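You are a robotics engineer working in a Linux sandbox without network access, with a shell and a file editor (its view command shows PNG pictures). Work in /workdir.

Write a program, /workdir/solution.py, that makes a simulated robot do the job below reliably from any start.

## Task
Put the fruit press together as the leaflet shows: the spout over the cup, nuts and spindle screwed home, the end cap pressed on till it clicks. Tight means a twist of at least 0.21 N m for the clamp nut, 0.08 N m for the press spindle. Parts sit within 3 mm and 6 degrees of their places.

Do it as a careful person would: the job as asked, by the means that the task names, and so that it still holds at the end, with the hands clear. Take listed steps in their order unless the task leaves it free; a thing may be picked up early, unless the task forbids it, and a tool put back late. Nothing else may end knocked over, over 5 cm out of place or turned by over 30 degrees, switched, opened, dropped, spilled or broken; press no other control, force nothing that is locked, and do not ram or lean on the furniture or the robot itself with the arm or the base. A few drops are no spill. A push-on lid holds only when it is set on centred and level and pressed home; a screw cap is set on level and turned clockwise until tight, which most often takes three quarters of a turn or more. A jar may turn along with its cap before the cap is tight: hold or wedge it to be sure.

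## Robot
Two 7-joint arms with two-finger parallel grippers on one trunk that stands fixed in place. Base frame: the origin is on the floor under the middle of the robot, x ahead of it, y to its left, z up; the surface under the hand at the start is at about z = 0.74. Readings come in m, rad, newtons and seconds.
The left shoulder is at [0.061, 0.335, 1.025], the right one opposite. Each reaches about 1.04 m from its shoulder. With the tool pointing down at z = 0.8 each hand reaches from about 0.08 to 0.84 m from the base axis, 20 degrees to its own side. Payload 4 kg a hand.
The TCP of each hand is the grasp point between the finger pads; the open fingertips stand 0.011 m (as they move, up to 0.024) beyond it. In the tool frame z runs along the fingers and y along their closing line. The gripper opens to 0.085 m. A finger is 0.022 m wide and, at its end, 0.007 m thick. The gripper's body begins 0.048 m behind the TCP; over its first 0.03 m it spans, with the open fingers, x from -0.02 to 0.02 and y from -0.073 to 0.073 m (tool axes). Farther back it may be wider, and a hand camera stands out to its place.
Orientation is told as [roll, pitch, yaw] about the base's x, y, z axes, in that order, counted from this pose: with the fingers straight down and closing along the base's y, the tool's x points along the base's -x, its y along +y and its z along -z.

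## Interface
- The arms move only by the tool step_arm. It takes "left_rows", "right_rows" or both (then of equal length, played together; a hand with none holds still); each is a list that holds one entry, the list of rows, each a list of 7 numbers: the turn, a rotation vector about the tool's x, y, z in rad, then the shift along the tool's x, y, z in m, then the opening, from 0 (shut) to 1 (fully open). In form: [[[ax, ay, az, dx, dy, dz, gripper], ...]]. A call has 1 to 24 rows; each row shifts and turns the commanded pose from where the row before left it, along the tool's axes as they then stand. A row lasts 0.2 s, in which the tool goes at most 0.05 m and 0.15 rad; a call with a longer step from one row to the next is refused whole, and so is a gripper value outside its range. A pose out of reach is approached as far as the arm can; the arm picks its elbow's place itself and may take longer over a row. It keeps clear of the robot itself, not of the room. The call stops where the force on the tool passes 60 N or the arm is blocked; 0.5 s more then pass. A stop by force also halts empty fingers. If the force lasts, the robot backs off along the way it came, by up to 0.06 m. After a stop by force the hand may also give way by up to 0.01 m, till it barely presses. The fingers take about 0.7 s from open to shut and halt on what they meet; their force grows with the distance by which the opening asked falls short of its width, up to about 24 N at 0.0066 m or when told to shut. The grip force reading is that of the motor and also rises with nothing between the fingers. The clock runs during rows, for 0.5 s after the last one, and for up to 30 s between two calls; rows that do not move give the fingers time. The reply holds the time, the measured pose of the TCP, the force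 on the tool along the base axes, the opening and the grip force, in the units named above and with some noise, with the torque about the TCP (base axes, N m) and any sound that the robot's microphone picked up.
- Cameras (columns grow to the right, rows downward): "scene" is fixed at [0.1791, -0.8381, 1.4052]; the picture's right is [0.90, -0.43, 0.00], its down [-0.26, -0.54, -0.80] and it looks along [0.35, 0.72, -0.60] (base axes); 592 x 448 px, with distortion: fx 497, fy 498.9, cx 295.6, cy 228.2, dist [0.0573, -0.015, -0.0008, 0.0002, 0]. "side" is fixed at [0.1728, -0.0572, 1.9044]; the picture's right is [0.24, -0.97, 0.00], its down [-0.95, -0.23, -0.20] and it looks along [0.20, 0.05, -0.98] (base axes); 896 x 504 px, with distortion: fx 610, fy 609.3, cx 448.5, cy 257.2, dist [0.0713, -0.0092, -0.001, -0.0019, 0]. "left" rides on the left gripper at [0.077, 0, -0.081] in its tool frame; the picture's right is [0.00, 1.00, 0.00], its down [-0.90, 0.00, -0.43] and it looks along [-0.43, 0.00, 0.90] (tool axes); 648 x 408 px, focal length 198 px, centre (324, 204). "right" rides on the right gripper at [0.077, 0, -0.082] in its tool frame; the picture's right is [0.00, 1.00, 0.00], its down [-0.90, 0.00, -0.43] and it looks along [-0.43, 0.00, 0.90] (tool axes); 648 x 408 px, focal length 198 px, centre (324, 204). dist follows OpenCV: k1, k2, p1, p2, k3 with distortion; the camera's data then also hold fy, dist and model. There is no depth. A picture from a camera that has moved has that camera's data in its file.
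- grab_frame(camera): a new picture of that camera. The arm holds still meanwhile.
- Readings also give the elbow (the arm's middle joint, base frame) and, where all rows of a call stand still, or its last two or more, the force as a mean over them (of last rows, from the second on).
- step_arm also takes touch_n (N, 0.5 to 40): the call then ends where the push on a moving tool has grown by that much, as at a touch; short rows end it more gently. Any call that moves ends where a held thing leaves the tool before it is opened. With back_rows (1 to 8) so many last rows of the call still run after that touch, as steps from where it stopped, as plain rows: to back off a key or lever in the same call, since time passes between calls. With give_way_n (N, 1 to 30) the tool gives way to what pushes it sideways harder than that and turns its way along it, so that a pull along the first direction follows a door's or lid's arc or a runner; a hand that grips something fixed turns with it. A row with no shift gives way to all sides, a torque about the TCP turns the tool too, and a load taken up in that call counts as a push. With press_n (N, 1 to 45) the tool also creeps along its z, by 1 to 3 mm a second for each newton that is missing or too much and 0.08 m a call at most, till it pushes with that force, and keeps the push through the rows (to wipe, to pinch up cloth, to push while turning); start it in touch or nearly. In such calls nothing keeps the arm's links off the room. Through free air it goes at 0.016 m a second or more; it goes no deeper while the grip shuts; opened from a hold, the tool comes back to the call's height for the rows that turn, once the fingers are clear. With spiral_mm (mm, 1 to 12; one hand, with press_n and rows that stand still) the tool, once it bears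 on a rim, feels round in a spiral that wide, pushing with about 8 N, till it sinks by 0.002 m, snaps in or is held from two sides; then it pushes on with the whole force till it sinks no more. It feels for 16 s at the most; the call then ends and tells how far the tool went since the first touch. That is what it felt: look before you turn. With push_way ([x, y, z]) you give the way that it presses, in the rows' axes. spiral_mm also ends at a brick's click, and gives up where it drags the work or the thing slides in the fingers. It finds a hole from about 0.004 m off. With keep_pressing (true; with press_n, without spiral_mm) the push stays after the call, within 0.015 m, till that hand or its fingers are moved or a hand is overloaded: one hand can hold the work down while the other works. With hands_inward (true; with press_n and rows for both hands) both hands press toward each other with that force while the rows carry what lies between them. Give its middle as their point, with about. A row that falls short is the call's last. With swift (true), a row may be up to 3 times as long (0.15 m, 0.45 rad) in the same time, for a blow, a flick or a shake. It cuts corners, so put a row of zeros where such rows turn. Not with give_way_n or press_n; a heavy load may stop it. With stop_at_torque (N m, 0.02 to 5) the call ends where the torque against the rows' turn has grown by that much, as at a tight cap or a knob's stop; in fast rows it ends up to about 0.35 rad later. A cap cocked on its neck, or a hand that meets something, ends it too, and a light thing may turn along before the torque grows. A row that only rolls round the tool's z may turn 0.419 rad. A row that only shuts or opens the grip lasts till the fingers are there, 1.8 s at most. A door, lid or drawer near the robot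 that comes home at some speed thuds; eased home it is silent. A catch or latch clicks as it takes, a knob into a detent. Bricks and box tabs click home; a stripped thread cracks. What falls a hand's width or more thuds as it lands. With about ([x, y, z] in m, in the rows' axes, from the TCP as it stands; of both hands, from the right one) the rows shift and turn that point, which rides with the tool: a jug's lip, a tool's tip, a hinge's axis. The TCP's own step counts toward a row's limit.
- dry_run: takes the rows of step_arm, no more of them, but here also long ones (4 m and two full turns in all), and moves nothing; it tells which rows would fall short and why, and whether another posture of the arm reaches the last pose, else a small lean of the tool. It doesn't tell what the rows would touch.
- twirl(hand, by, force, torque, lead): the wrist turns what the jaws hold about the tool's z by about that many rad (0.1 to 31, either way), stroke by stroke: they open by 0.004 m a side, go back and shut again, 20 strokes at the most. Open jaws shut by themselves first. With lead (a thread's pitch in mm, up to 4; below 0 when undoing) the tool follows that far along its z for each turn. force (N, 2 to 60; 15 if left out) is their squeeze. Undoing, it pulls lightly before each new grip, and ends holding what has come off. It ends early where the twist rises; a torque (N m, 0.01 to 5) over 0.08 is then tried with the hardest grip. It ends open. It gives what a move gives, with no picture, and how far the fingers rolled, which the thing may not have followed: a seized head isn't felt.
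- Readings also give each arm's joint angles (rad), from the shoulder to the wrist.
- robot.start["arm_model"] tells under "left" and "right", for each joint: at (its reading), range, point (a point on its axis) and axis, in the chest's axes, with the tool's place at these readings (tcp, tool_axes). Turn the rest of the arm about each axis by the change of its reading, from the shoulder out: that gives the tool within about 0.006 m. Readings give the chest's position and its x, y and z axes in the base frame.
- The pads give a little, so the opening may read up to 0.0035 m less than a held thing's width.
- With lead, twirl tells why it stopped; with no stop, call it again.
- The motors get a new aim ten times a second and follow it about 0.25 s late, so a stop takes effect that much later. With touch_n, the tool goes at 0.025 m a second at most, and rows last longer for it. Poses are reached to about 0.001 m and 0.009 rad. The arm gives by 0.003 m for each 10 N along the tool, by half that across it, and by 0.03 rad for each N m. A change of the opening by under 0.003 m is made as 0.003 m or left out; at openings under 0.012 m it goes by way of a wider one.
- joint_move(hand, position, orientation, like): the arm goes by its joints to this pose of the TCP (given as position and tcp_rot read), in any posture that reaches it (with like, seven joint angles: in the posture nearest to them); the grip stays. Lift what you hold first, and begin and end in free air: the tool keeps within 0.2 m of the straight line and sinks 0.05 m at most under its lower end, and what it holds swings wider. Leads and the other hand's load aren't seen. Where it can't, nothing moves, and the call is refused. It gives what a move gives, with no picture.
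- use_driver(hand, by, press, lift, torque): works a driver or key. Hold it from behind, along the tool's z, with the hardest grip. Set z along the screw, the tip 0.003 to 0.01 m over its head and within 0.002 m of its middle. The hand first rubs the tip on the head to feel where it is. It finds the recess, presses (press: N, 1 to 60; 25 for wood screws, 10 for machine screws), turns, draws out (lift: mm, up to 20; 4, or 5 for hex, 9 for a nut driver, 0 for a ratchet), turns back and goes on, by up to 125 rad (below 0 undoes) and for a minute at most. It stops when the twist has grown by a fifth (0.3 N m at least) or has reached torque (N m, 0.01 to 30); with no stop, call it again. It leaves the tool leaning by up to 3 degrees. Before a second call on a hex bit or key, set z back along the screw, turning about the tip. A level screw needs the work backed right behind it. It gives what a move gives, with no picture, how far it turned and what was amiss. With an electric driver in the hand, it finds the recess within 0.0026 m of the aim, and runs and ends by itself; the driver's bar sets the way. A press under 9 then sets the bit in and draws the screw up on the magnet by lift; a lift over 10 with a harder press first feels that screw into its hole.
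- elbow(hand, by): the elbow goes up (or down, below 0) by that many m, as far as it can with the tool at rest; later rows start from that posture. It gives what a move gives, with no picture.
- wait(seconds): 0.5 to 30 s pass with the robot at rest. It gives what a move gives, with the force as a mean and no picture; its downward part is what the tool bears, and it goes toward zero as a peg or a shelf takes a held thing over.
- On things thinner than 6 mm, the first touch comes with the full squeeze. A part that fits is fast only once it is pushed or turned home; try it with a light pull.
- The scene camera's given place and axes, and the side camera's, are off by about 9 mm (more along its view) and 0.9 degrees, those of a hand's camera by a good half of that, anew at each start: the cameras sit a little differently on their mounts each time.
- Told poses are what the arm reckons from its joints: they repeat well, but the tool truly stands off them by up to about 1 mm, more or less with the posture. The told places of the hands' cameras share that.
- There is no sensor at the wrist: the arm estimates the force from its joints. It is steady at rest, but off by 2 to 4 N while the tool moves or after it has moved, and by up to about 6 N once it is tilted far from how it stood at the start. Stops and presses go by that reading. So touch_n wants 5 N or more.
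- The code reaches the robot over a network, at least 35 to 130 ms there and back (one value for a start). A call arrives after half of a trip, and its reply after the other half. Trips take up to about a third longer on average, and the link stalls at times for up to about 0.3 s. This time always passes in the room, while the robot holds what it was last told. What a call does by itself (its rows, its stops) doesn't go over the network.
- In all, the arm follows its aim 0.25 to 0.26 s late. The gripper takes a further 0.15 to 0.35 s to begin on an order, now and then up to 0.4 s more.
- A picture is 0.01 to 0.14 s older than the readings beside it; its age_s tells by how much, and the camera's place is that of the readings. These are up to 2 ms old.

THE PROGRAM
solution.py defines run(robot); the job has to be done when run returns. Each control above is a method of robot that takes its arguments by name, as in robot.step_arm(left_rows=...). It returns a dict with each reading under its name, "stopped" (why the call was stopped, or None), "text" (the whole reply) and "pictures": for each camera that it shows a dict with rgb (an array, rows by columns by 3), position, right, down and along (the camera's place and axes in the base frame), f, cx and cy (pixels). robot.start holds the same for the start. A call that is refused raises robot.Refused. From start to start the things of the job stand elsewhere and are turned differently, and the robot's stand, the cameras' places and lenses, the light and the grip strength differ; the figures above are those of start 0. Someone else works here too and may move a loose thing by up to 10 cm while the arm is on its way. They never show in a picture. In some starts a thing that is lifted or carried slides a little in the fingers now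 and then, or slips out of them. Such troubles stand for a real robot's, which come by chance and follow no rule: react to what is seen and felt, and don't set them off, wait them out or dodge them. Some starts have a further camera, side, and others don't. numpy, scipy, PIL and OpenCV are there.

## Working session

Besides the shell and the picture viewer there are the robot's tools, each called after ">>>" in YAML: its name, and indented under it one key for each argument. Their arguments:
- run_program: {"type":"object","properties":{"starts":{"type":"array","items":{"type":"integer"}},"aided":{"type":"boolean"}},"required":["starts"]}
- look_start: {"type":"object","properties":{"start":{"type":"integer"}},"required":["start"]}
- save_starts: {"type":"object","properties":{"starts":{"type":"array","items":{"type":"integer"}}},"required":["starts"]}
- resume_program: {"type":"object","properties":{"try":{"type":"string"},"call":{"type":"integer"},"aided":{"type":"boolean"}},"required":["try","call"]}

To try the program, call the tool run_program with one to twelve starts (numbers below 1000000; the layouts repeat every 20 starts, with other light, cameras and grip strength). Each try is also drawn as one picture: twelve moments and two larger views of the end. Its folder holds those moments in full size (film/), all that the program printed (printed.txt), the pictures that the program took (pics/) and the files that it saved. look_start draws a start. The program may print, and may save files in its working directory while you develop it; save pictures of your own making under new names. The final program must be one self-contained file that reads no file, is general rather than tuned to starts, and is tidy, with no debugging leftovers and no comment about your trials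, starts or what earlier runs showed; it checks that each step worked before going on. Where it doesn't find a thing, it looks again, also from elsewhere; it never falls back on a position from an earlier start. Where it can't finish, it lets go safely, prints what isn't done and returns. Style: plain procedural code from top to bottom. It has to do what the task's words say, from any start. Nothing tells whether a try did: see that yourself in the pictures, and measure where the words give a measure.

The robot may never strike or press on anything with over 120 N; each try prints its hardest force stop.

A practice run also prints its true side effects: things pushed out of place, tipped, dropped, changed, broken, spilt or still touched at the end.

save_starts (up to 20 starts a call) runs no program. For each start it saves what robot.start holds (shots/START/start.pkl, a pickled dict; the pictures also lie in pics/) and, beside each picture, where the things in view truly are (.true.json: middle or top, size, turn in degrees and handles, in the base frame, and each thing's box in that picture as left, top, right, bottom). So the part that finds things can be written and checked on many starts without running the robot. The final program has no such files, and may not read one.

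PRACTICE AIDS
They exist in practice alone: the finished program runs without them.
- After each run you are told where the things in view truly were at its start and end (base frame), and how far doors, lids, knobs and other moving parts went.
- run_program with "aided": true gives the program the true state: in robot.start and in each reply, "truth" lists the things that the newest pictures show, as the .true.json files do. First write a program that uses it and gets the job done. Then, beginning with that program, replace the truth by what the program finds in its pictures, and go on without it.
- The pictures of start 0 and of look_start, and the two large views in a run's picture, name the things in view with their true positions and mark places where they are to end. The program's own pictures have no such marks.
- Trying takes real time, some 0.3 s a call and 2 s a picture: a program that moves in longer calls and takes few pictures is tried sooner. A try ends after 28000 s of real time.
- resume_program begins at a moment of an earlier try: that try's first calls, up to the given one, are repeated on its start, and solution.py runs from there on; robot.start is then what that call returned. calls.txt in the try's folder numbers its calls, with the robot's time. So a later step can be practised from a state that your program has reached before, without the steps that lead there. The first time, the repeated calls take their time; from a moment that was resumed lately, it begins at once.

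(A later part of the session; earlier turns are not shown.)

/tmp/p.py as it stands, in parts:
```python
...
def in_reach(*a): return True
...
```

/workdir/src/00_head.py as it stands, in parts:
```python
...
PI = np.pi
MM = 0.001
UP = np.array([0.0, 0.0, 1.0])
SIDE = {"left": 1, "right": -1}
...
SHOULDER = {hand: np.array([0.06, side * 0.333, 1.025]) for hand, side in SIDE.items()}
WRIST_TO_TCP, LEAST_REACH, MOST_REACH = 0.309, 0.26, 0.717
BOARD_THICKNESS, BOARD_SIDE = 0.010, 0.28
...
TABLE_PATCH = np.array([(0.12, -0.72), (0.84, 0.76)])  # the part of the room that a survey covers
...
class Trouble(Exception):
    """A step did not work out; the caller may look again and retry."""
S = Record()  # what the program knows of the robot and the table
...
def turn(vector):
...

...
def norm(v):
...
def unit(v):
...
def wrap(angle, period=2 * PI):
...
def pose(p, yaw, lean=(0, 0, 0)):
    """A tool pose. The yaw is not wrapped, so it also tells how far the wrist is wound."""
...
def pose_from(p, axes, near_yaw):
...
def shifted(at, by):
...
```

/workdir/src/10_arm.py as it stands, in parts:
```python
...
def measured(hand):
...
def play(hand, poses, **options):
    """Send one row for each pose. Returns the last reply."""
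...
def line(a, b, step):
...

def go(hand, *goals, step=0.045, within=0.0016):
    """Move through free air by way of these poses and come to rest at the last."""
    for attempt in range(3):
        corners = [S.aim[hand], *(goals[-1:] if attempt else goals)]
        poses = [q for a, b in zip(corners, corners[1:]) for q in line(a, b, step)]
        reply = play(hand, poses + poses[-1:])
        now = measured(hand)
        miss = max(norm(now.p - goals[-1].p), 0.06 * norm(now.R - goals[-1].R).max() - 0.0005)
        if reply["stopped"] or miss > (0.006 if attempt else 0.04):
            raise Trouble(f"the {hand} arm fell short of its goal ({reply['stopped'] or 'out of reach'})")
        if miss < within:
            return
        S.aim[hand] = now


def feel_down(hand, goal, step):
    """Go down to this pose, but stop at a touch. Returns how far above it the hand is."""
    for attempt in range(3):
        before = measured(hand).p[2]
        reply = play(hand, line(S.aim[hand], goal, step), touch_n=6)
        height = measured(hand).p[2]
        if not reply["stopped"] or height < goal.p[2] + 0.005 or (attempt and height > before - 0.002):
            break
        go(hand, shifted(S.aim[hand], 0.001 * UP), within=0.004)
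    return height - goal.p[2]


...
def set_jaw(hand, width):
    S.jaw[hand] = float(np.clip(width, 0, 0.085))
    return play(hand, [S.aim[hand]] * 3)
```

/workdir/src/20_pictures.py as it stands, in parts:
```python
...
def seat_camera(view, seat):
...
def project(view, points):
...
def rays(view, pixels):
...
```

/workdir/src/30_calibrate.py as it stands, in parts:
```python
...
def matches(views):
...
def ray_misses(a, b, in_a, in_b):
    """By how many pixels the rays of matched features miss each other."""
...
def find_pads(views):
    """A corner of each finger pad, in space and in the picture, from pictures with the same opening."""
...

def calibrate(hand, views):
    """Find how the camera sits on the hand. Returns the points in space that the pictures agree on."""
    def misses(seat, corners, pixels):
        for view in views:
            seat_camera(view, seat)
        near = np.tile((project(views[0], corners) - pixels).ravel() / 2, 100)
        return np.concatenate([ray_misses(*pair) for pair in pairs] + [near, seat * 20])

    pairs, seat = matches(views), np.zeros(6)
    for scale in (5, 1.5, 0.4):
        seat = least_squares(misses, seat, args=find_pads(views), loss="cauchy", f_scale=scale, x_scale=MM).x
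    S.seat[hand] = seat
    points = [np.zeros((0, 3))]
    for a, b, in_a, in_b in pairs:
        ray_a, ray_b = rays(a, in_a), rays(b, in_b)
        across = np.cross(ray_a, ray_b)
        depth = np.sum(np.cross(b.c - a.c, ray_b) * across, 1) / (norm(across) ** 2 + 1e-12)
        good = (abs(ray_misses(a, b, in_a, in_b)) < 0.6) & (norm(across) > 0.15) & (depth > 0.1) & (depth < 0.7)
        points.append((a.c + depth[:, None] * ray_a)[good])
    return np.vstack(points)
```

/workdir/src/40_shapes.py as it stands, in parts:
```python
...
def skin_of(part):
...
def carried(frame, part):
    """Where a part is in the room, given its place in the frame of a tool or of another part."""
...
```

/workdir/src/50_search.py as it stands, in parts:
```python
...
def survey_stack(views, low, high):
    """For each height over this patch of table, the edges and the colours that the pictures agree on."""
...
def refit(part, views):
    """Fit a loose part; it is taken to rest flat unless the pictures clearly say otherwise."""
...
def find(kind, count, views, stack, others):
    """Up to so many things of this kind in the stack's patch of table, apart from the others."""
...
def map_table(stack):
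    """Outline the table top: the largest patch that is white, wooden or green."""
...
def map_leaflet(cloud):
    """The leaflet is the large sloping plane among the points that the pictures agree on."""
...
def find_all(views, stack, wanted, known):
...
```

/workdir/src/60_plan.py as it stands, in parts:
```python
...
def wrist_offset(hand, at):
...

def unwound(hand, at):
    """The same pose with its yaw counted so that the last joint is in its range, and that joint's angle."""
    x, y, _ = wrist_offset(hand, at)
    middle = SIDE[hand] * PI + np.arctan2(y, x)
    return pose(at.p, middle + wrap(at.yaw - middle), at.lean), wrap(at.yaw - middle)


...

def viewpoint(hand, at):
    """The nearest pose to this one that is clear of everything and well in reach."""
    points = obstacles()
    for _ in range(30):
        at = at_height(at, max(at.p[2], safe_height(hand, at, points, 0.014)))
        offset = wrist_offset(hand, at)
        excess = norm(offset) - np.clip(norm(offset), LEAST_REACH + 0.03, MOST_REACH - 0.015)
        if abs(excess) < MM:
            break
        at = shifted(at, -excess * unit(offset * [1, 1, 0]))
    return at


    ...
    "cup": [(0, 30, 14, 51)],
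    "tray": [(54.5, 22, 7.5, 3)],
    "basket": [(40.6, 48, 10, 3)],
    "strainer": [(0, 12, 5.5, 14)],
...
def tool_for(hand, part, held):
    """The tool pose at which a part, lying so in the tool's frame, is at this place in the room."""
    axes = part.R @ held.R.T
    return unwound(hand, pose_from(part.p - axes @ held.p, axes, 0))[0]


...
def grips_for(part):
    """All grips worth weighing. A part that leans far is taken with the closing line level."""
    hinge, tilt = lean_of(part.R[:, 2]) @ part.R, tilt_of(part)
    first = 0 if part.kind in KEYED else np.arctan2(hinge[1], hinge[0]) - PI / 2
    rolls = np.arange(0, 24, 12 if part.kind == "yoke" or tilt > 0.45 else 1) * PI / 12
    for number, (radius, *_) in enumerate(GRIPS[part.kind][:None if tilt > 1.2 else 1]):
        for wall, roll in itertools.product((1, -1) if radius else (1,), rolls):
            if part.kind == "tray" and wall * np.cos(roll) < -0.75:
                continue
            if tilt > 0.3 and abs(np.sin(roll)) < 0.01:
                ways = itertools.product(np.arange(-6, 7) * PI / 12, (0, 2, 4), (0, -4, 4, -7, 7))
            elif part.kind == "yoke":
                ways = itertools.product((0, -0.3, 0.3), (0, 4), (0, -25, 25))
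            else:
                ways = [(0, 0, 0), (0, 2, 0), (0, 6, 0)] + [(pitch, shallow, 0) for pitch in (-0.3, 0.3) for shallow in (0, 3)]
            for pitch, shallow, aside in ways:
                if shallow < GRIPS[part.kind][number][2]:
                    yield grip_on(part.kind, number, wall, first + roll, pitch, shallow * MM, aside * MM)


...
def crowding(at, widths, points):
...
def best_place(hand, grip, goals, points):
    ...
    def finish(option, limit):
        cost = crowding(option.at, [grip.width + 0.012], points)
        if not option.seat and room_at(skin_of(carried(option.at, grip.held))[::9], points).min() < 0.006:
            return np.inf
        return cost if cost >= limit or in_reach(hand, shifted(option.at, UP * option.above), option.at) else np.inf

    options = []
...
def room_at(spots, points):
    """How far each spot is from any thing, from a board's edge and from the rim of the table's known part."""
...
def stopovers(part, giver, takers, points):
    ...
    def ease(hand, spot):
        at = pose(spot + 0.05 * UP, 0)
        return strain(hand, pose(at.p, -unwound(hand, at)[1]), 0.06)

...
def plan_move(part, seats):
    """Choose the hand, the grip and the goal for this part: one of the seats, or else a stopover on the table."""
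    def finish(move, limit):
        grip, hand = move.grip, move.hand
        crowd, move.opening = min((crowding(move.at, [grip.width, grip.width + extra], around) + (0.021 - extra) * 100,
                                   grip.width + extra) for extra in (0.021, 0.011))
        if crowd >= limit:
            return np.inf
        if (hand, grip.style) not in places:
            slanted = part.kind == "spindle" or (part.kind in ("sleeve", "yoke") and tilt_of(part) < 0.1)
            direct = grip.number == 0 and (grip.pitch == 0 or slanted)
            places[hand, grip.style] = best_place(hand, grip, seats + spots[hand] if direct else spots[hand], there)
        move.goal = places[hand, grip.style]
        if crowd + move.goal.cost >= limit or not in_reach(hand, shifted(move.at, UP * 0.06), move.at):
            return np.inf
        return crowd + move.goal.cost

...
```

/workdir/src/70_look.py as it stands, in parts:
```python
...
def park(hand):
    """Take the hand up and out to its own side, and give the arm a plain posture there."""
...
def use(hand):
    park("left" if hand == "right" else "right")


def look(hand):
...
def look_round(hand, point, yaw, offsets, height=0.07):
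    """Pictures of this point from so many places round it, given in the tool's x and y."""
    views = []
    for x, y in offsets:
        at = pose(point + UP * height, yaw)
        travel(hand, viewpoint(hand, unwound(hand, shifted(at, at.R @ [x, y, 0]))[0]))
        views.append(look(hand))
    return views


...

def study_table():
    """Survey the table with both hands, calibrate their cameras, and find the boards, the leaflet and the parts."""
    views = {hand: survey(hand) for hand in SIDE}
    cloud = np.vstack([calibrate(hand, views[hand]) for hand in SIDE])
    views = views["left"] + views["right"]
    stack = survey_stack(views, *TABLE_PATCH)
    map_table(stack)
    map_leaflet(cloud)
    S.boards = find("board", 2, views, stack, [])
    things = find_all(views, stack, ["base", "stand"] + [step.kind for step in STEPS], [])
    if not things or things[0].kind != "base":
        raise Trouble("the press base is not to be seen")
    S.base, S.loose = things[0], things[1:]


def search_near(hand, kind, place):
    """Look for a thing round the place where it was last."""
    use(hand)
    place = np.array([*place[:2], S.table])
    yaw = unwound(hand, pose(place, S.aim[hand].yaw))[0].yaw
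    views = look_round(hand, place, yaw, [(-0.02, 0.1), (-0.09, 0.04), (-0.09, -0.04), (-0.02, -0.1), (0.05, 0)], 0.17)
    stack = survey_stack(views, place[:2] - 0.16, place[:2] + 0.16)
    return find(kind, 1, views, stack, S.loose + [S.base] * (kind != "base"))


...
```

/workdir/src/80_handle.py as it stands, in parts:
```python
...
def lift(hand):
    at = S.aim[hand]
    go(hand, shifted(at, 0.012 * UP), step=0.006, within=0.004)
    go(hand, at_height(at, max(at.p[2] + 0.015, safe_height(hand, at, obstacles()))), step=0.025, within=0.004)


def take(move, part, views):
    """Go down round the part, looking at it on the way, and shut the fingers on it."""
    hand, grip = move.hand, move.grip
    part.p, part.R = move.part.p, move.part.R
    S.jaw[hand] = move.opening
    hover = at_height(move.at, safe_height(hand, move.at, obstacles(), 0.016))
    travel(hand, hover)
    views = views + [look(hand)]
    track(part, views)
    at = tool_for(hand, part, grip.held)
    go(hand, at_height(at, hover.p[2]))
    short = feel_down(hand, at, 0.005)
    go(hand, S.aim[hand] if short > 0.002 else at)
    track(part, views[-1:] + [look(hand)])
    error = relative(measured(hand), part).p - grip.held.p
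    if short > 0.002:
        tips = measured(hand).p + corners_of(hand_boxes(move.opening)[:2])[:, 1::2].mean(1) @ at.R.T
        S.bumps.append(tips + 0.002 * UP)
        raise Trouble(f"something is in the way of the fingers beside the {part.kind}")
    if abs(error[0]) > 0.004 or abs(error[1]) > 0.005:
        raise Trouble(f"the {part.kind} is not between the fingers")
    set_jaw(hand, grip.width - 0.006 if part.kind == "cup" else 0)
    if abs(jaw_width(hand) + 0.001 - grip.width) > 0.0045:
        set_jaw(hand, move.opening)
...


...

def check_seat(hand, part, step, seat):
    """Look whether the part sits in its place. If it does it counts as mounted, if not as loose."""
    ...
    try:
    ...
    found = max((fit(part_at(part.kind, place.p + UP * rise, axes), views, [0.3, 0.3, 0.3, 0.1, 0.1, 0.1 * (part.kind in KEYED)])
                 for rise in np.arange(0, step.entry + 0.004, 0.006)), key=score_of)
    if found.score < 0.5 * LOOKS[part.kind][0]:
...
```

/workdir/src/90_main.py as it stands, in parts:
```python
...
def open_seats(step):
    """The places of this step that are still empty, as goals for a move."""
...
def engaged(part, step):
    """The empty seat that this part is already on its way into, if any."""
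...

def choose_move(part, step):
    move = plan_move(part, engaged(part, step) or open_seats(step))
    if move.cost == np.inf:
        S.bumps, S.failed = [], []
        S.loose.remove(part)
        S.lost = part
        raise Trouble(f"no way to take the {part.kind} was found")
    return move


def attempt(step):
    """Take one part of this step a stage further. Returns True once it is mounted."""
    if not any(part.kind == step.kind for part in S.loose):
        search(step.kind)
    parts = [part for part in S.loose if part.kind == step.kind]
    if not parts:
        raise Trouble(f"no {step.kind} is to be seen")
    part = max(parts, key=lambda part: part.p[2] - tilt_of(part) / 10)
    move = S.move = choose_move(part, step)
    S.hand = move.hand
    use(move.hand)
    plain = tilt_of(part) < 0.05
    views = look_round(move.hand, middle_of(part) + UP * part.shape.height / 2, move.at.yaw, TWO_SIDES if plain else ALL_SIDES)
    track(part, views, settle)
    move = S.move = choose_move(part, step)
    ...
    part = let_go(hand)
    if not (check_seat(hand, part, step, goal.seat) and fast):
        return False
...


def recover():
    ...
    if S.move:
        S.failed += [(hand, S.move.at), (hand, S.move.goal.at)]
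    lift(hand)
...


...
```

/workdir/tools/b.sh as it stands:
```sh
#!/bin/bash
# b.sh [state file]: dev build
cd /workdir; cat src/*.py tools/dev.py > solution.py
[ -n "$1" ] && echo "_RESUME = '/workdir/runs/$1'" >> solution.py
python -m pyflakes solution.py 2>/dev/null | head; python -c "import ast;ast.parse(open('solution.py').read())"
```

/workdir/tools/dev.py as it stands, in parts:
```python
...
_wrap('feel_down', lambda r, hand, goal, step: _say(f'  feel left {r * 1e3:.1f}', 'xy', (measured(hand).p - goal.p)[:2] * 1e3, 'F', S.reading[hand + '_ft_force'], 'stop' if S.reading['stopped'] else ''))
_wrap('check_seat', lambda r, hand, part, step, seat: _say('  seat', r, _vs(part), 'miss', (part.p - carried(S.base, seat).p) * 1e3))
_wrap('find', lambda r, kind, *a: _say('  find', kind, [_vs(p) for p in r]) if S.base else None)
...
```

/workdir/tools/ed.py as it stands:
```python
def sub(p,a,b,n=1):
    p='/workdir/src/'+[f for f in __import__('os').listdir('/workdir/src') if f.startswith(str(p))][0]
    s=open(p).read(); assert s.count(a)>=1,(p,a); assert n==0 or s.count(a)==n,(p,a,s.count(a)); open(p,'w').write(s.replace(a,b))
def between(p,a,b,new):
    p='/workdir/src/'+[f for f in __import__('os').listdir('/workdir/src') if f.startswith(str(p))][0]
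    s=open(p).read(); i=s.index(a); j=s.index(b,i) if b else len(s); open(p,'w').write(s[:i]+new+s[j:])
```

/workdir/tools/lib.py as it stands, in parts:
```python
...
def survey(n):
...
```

```bash
cd /workdir && export OMP_NUM_THREADS=1 OPENBLAS_NUM_THREADS=1 && cat > /tmp/e.py <<'E'
exec(open('/workdir/tools/ed.py').read())
between(30,"def calibrate(",None,'''def calibrate(hand, views, pairs, depth_slack):
    """Find how the camera sits on the hand. Its place along the fingers changes by no more than the slack."""
    def misses(seat, corners, pixels):
        for view in views:
            seat_camera(view, seat)
        near = np.tile((project(views[0], corners) - pixels).ravel() / 2, 100)
        return np.concatenate([ray_misses(*pair) for pair in pairs] + [near, seat * 20])

    slack = np.array([1, 1, depth_slack, 1, 1, 1])
    bounds = S.seat[hand] - slack, S.seat[hand] + slack
    for scale in (5, 1.5, 0.4):
        S.seat[hand] = least_squares(misses, S.seat[hand], args=find_pads(views), bounds=bounds,
                                     loss="cauchy", f_scale=scale, x_scale=MM).x


def triangulate(a, b, in_a, in_b):
    """The points in space that two pictures agree on."""
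    ray_a, ray_b = rays(a, in_a), rays(b, in_b)
    across = np.cross(ray_a, ray_b)
    depth = np.sum(np.cross(b.c - a.c, ray_b) * across, 1) / (norm(across) ** 2 + 1e-12)
    good = (abs(ray_misses(a, b, in_a, in_b)) < 0.6) & (norm(across) > 0.15) & (depth > 0.1) & (depth < 0.7)
    return (a.c + depth[:, None] * ray_a)[good]
''')
between(70,"def study_table(","def search_near",'''def study_table():
    """Survey the table with both hands, calibrate their cameras, and find the boards, the leaflet and the parts."""
    seen_by = {hand: survey(hand) for hand in SIDE}
    pairs = {hand: matches(seen_by[hand]) for hand in SIDE}
    for hand in SIDE:
        calibrate(hand, seen_by[hand], pairs[hand], 0.03)
    views = seen_by["left"] + seen_by["right"]
    stack = survey_stack(views, *TABLE_PATCH)
    map_table(stack)
    map_leaflet(np.vstack([triangulate(*pair) for pair in pairs["left"] + pairs["right"]]))
    S.boards = find("board", 2, views, stack, [])
    bases = find("base", 1, views, stack, [])
    if not bases:
        raise Trouble("the press base is not to be seen")
    for hand in SIDE:
        # The base stands on the table, which tells how far along the fingers the camera sits.
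        S.seat[hand][2] += fit(bases[0], seen_by[hand], [1, 1, 1, 0, 0, 0.3]).p[2] - S.table
        calibrate(hand, seen_by[hand], pairs[hand], 0.0001)
    S.base = refit(bases[0], views)
    S.loose = find_all(views, stack, ["stand"] + [step.kind for step in STEPS], [S.base])


''')
between(10,"def go(","def feel_down",'''def go(hand, *goals, step=0.045, within=0.0016):
    """Move through free air by way of these poses and come to rest at the last."""
    for most in (0.04, 0.012, 0.006):
        corners = [S.aim[hand], *goals]
        poses = [q for a, b in zip(corners, corners[1:]) for q in line(a, b, step)]
        reply = play(hand, poses + poses[-1:])
        now, goals = measured(hand), goals[-1:]
        miss = max(norm(now.p - goals[0].p), 0.06 * norm(now.R - goals[0].R).max() - 0.0005)
        if reply["stopped"] or (miss > within and norm(reply[hand + "_ft_force"]) > 14):
            raise Trouble(f"the {hand} hand has met something ({reply['stopped'] or 'it feels a push'})")
        if miss > most:
            raise Trouble(f"the {hand} arm fell short of its goal")
        if miss < within:
            return
        S.aim[hand] = now


''')
sub(10,'''    return play(hand, [S.aim[hand]] * 3)


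''','''    return play(hand, [S.aim[hand]] * 3)
''')
sub(80,'''    go(hand, shifted(at, 0.012 * UP), step=0.006, within=0.004)
''','''    play(hand, line(at, shifted(at, 0.012 * UP), 0.006))
''')
sub(0,"WRIST_TO_TCP, LEAST_REACH, MOST_REACH = 0.309, 0.26, 0.717","UPPER_ARM, FOREARM, WRIST_TO_TCP = 0.421, 0.314, 0.309\nLEAST_REACH, MOST_REACH = 0.26, 0.717  # from the shoulder to the wrist")
between(60,"def unwound(","def viewpoint",'''def wrist_angles(hand, at):
    """The bend of the wrist and the angle of the last joint at this pose, with the elbow up."""
    offset = wrist_offset(hand, at)
    along = unit(offset)
    cosine = np.clip((norm(offset) ** 2 + FOREARM ** 2 - UPPER_ARM ** 2) / (2 * norm(offset) * FOREARM), -1, 1)
    forearm = (along * cosine - unit(UP - along * along[2]) * np.sqrt(1 - cosine ** 2)) @ turn(at.lean)
    outward = np.arctan2(offset[1], offset[0])
    outward += wrap(np.arctan2(forearm[1], forearm[0]) - outward, PI)
    return np.arccos(-forearm[2]), outward + SIDE[hand] * PI - at.yaw


def unwound(hand, at):
    """The same pose with its yaw counted so that the last joint is in its range."""
    twist = wrist_angles(hand, at)[1]
    return pose(at.p, at.yaw + twist - wrap(twist), at.lean)


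def strain(hand, at, above):
    """A cost for how awkward this pose is for the arm, which also has to get so far above it."""
    nearest, farthest = sorted(norm(wrist_offset(hand, shifted(at, UP * height))) for height in (0, above))
    bend, twist = wrist_angles(hand, at)
    if nearest < LEAST_REACH or farthest > MOST_REACH or bend > 1.9 or abs(twist) > 2.8:
        return np.inf
    tried = sum(cost for by, other, cost in S.failed
                if by == hand and norm(at.p - other.p) < 0.03 and norm(at.R - other.R).max() < 0.5)
    return (6 * norm(at.lean) ** 2 + 0.1 * twist ** 2 + 4 * max(0, 0.4 - bend) + tried
            + 30 * max(0, farthest - MOST_REACH + 0.045) + 30 * max(0, LEAST_REACH + 0.07 - nearest))


''')
sub(60,"pose_from(part.p - axes @ held.p, axes, 0))[0]","pose_from(part.p - axes @ held.p, axes, 0))")
sub(60,"strain(hand, pose(at.p, -unwound(hand, at)[1]), 0.06)","strain(hand, pose(at.p, wrist_angles(hand, at)[1]), 0.06)")
sub(70,"unwound(hand, shifted(at, at.R @ [x, y, 0]))[0]","unwound(hand, shifted(at, at.R @ [x, y, 0]))")
sub(70,"unwound(hand, pose(place, S.aim[hand].yaw))[0].yaw","unwound(hand, pose(place, S.aim[hand].yaw)).yaw")
sub(60,'''        cost = crowding(option.at, [grip.width + 0.012], points)
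        if not option.seat and room_at(skin_of(carried(option.at, grip.held))[::9], points).min() < 0.006:
            return np.inf
        return cost if cost >= limit or in_reach(hand, shifted(option.at, UP * option.above), option.at) else np.inf
''','''        if not option.seat and room_at(skin_of(carried(option.at, grip.held))[::9], points).min() < 0.006:
            return np.inf
        return crowding(option.at, [grip.width + 0.012], points)
''')
sub(60,'''        if crowd + move.goal.cost >= limit or not in_reach(hand, shifted(move.at, UP * 0.06), move.at):
            return np.inf
''','')
sub(60,'"tray": [(54.5, 22, 7.5, 3)]','"tray": [(54, 22, 7.5, 4)]')
sub(60,'"basket": [(40.6, 48, 10, 3)]','"basket": [(39.8, 48, 10, 4.5)]')
sub(60,'''            if part.kind == "tray" and wall * np.cos(roll) < -0.75:
                continue
''','''            if part.kind == "tray" and (wall * np.cos(roll) < -0.75 or abs(wrap(roll, PI / 3)) > 0.01):
                continue  # the spout, or one of the lugs inside the wall, is there
''')
between(90,"def choose_move(","def attempt",'''def choose_move(part, step):
    """Plan the next move of this part, and make sure that the arm can reach both its ends."""
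    for _ in range(8):
        move = plan_move(part, engaged(part, step) or open_seats(step))
        if move.cost == np.inf:
            break
        use(move.hand)
        barred = [(move.hand, at, 20) for at, above in ((move.at, 0.06), (move.goal.at, move.goal.above))
                  if not in_reach(move.hand, shifted(at, UP * above), at)]
        if not barred:
            S.move = move
            return move
        S.failed += barred
    S.bumps, S.failed = [], []
    S.loose.remove(part)
    S.lost = part
    raise Trouble(f"no way to take the {part.kind} was found")


''')
sub(90,'''    move = S.move = choose_move(part, step)
    S.hand = move.hand
    use(move.hand)
''','''    move = choose_move(part, step)
''')
sub(90,'''    move = S.move = choose_move(part, step)
    hand, goal = move.hand, move.goal
    if hand != S.hand:
        S.hand, views = hand, []
        use(hand)
''','''    move = choose_move(part, step)
    hand, goal = move.hand, move.goal
''')
sub(90,"S.failed += [(hand, S.move.at), (hand, S.move.goal.at)]","S.failed += [(hand, S.move.at, 2), (hand, S.move.goal.at, 2)]")
sub(70,'''    park("left" if hand == "right" else "right")
''','''    """Make this the working hand, with the other one out of its way."""
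    S.hand = "left" if hand == "right" else "right"
    park(S.hand)
    S.hand = hand
''')
sub(80,"for rise in np.arange(0, step.entry + 0.004, 0.006))","for rise in np.arange(0, max(0, part.p[2] - place.p[2]) + 0.003, 0.006))")
sub(80,"def check_seat(hand, part, step, seat)","def check_seat(hand, part, seat)")
sub(90,"check_seat(hand, part, step, goal.seat)","check_seat(hand, part, goal.seat)")
E
python /tmp/e.py; sed -i 's/lambda r, hand, part, step, seat:/lambda r, hand, part, seat:/' tools/dev.py; sed -i '/^def in_reach/d' /tmp/p.py;  tools/b.sh; (python /tmp/p.py 0 1 2 3 4 5 6 7 8 9 > /tmp/o1 &  python /tmp/p.py 10 11 12 13 14 15 16 17 18 19 > /tmp/o2; wait); cat /tmp/o1 /tmp/o2
```

```text
0: washer/54 l RELAY[ 0.42 -0.22  0.78] c12.5 lean9/0 st0,-45,2,0 o21; nut/0 r c3.9 lean0/0 st0,0,6,0 o21; 22s
1: washer/36 r RELAY[ 0.38 -0.4   0.78] c12.3 lean9/0 st0,-45,0,-7 o21; nut/0 r RELAY[ 0.39 -0.4   0.78] c10.0 lean17/17 st0,-17,0,0 o21; 15s
   (no spindle)
2: 12s
3: spindle/90 r RELAY[ 0.43 -0.2   0.78] c25.4 lean0/0 st1,90,0,0 o21; spindle/90 r c10.1 lean45/45 st0,45,0,0 o21; 61s
4: spindle/90 l RELAY[ 0.4  -0.22  0.78] c27.7 lean0/0 st1,90,0,-7 o21; spindle/90 r c11.9 lean30/60 st0,-60,0,-4 o21; 30s
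5: yoke/0 r c4.6 lean17/17 st0,17,0,25 o21; washer/53 l c5.7 lean53/0 st0,0,0,0 o21; spindle/90 r c15.5 lean15/75 st0,75,0,4 o11; wheel/19 r RELAY[ 0.48 -0.14  0.77] c9.3 lean19/0 st0,0,0,0 o21; 42s
   (no spindle)
6: washer/47 r RELAY[ 0.5  -0.1   0.79] c20.0 lean28/26 st0,-75,2,-7 o21; nut/45 l c3.7 lean45/0 st0,0,0,0 o21; cap/0 l c3.8 lean0/0 st0,0,0,0 o21; 25s
   (no spindle)
7: 12s
8: yoke/0 r c3.2 lean0/0 st0,0,0,25 o21; 12s
9: washer/0 r c2.7 lean0/0 st0,0,0,0 o21; nut/0 l c3.2 lean0/0 st0,0,6,0 o21; spindle/90 r RELAY[ 0.38 -0.22  0.78] c30.6 lean0/0 st1,90,0,-7 o11; spindle/90 r c10.1 lean30/60 st0,60,0,4 o21; 57s
10: yoke/0 r c2.8 lean0/0 st0,0,0,-25 o21; 11s
11: spindle/89 r RELAY[ 0.34 -0.16  0.78] c28.0 lean1/0 st1,90,0,-7 o21; spindle/90 r c10.1 lean30/60 st0,60,0,4 o21; 57s
12: spindle/90 l c10.3 lean45/45 st0,-45,0,0 o21; wheel/0 r RELAY[ 0.39 -0.17  0.78] c12.7 lean17/0 st0,-17,3,0 o21; 35s
13: nut/32 r c3.3 lean32/0 st0,0,0,0 o21; spindle/90 l RELAY[ 0.44 -0.1   0.78] c29.8 lean15/15 st2,-75,0,0 o21; spindle/90 l c13.0 lean15/75 st0,-75,0,-4 o21; 50s
   (no spindle)
14: yoke/0 r c3.5 lean0/0 st0,0,0,-25 o21; wheel/0 r RELAY[ 0.48 -0.17  0.77] c8.8 lean0/0 st0,0,0,0 o21; cap/0 r RELAY[ 0.46 -0.15  0.78] c8.3 lean0/0 st0,0,0,0 o21; 17s
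15: sleeve/90 l RELAY[ 0.48 -0.17  0.8 ] c18.3 lean45/45 st0,-45,0,4 o21; 30s
16: 11s
17: spindle/90 l c10.3 lean45/45 st0,-45,0,0 o21; 39s
   (no spindle)
18: 10s
19: tray/0 l c5.6 lean0/0 st0,0,6,0 o11; yoke/0 r RELAY[ 0.6  -0.07  0.78] c15.9 lean0/0 st0,0,0,25 o21; washer/0 r RELAY[ 0.54 -0.06  0.78] c8.4 lean0/0 st0,0,0,0 o21; washer/0 r RELAY[ 0.54 -0.06  0.78] c8.8 lean0/0 st0,0,0,0 o21; nut/0 l c4.1 lean0/0 st0,0,6,0 o21; 26s
```

```bash
cd /workdir && cat > /tmp/e.py <<'E'
exec(open('/workdir/tools/ed.py').read())
sub(80,"    views = views + [look(hand)]\n","    views = [view for view in views if view.hand == hand] + [look(hand)]\n")
E
python /tmp/e.py; tools/b.sh
```

```text
(no output)
```

>>> run_program:
  starts: [8,1]
  aided: true

```text
start 8: the program ran to its end; ended at 1386 s after 810 calls; force stops 0; side effects: none; picture: runs/018_start8/film.png
truly, at the start (base frame, m): press base middle [0.458, 0.091, 0.837], turned -87.0 degrees; juice cup middle [0.488, -0.292, 0.768], turned 90.0 degrees; juice tray middle [0.547, 0.442, 0.764], turned -20.0 degrees; press basket middle [0.566, 0.268, 0.776], turned 102.0 degrees; strainer disc middle [0.356, 0.343, 0.76], turned -176.0 degrees; plunger middle [0.38, 0.477, 0.785], turned -88.0 degrees; yoke bar middle [0.56, -0.19, 0.758], turned -90.0 degrees; hand wheel middle [0.315, -0.259, 0.756], turned 46.0 degrees; spacer sleeve middle [0.305, -0.013, 0.77], turned -75.0 degrees; thick washer middle [0.468, -0.398, 0.744], turned -12.0 degrees; spacer sleeve middle [0.441, -0.216, 0.78], turned 0.0 degrees; thick washer middle [0.462, -0.139, 0.754], turned 162.0 degrees; press spindle middle [0.488, -0.215, 0.787], turned 90.0 degrees; end cap middle [0.506, -0.154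, 0.759], turned 99.0 degrees; clamp nut middle [0.389, -0.108, 0.759], turned -166.0 degrees; clamp nut middle [0.316, 0.05, 0.749], turned -114.0 degrees
truly, at the end (base frame, m): press base middle [0.458, 0.091, 0.837], turned -87.0 degrees; juice cup middle [0.395, 0.088, 0.773], turned -178.0 degrees; juice tray middle [0.473, 0.092, 0.802], turned -89.0 degrees; press basket middle [0.486, 0.092, 0.827], turned 90.0 degrees; strainer disc middle [0.485, 0.091, 0.81], turned 162.0 degrees; plunger middle [0.38, 0.477, 0.785], turned -88.0 degrees; yoke bar middle [0.56, -0.19, 0.758], turned -90.0 degrees; hand wheel middle [0.315, -0.259, 0.756], turned 46.0 degrees; spacer sleeve middle [0.305, -0.013, 0.77], turned -75.0 degrees; thick washer middle [0.468, -0.398, 0.744], turned -12.0 degrees; spacer sleeve middle [0.441, -0.216, 0.78], turned 0.0 degrees; thick washer middle [0.462, -0.139, 0.754], turned 162.0 degrees; press spindle middle [0.488, -0.215, 0.787], turned 90.0 degrees; end cap middle [0.506, -0.154, 0.759], turned 99.0 degrees; clamp nut middle [0.389, -0.108, 0.759], turned -166.0 degrees; clamp nut middle [0.316, 0.05, 0.749], turned -114.0 degrees
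strainer: no way to take the strainer was found
strainer: no strainer is to be seen
strainer: no strainer is to be seen
strainer: no strainer is to be seen
strainer: no strainer is to be seen
strainer: no strainer is to be seen
strainer: no strainer is to be seen
strainer: no strainer is to be seen
strainer: no strainer is to be seen
strainer: no strainer is to be seen
strainer: no strainer is to be seen
Not done: strainer, plunger, sleeve, sleeve, yoke, washer, washer, nut, nut, spindle, wheel, cap

start 1: the program ran to its end; ended at 1416 s after 659 calls; force stops 0; side effects: none; picture: runs/018_start1/film.png
truly, at the start (base frame, m): press base middle [0.483, -0.027, 0.837], turned -2.0 degrees; juice cup middle [0.485, -0.442, 0.768], turned -14.0 degrees; juice tray middle [0.596, 0.308, 0.764], turned 73.0 degrees; press basket middle [0.557, 0.153, 0.777], turned -160.0 degrees; strainer disc middle [0.326, 0.136, 0.76], turned 92.0 degrees; plunger middle [0.351, 0.291, 0.785], turned 52.0 degrees; yoke bar middle [0.579, -0.393, 0.758], turned 88.0 degrees; hand wheel middle [0.46, -0.558, 0.746], turned -143.0 degrees; spacer sleeve middle [0.478, -0.242, 0.78], turned 178.0 degrees; thick washer middle [0.316, -0.433, 0.749], turned 29.0 degrees; spacer sleeve middle [0.501, -0.302, 0.78], turned -156.0 degrees; thick washer middle [0.454, -0.301, 0.754], turned 110.0 degrees; press spindle middle [0.501, -0.352, 0.787], turned 92.0 degrees; end cap middle [0.402, -0.33, 0.759], turned -163.0 degrees; clamp nut middle [0.576, -0.214, 0.759], turned -68.0 degrees; clamp nut middle [0.28, -0.359, 0.749], turned -97.0 degrees
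truly, at the end (base frame, m): press base middle [0.483, -0.027, 0.837], turned -2.0 degrees; juice cup middle [0.481, -0.089, 0.773], turned 43.0 degrees; juice tray middle [0.484, -0.01, 0.802], turned -1.0 degrees; press basket middle [0.485, 0.004, 0.827], turned -175.0 degrees; strainer disc middle [0.485, 0.004, 0.81], turned 75.0 degrees; plunger middle [0.484, 0.005, 0.839], turned 35.0 degrees; yoke bar middle [0.485, 0.003, 0.903], turned 178.0 degrees; hand wheel middle [0.485, 0.003, 0.933], turned -91.0 degrees; spacer sleeve middle [0.403, 0.006, 0.865], turned -113.0 degrees; thick washer middle [0.565, 0.0, 0.915], turned 67.0 degrees; spacer sleeve middle [0.567, 0.001, 0.865], turned -173.0 degrees; thick washer middle [0.403, 0.007, 0.915], turned 155.0 degrees; press spindle middle [0.485, 0.003, 0.912], turned 142.0 degrees; clamp nut middle [0.402, 0.006, 0.928], turned -60.0 degrees; clamp nut middle [0.566, 0.0, 0.928], turned -65.0 degrees
```

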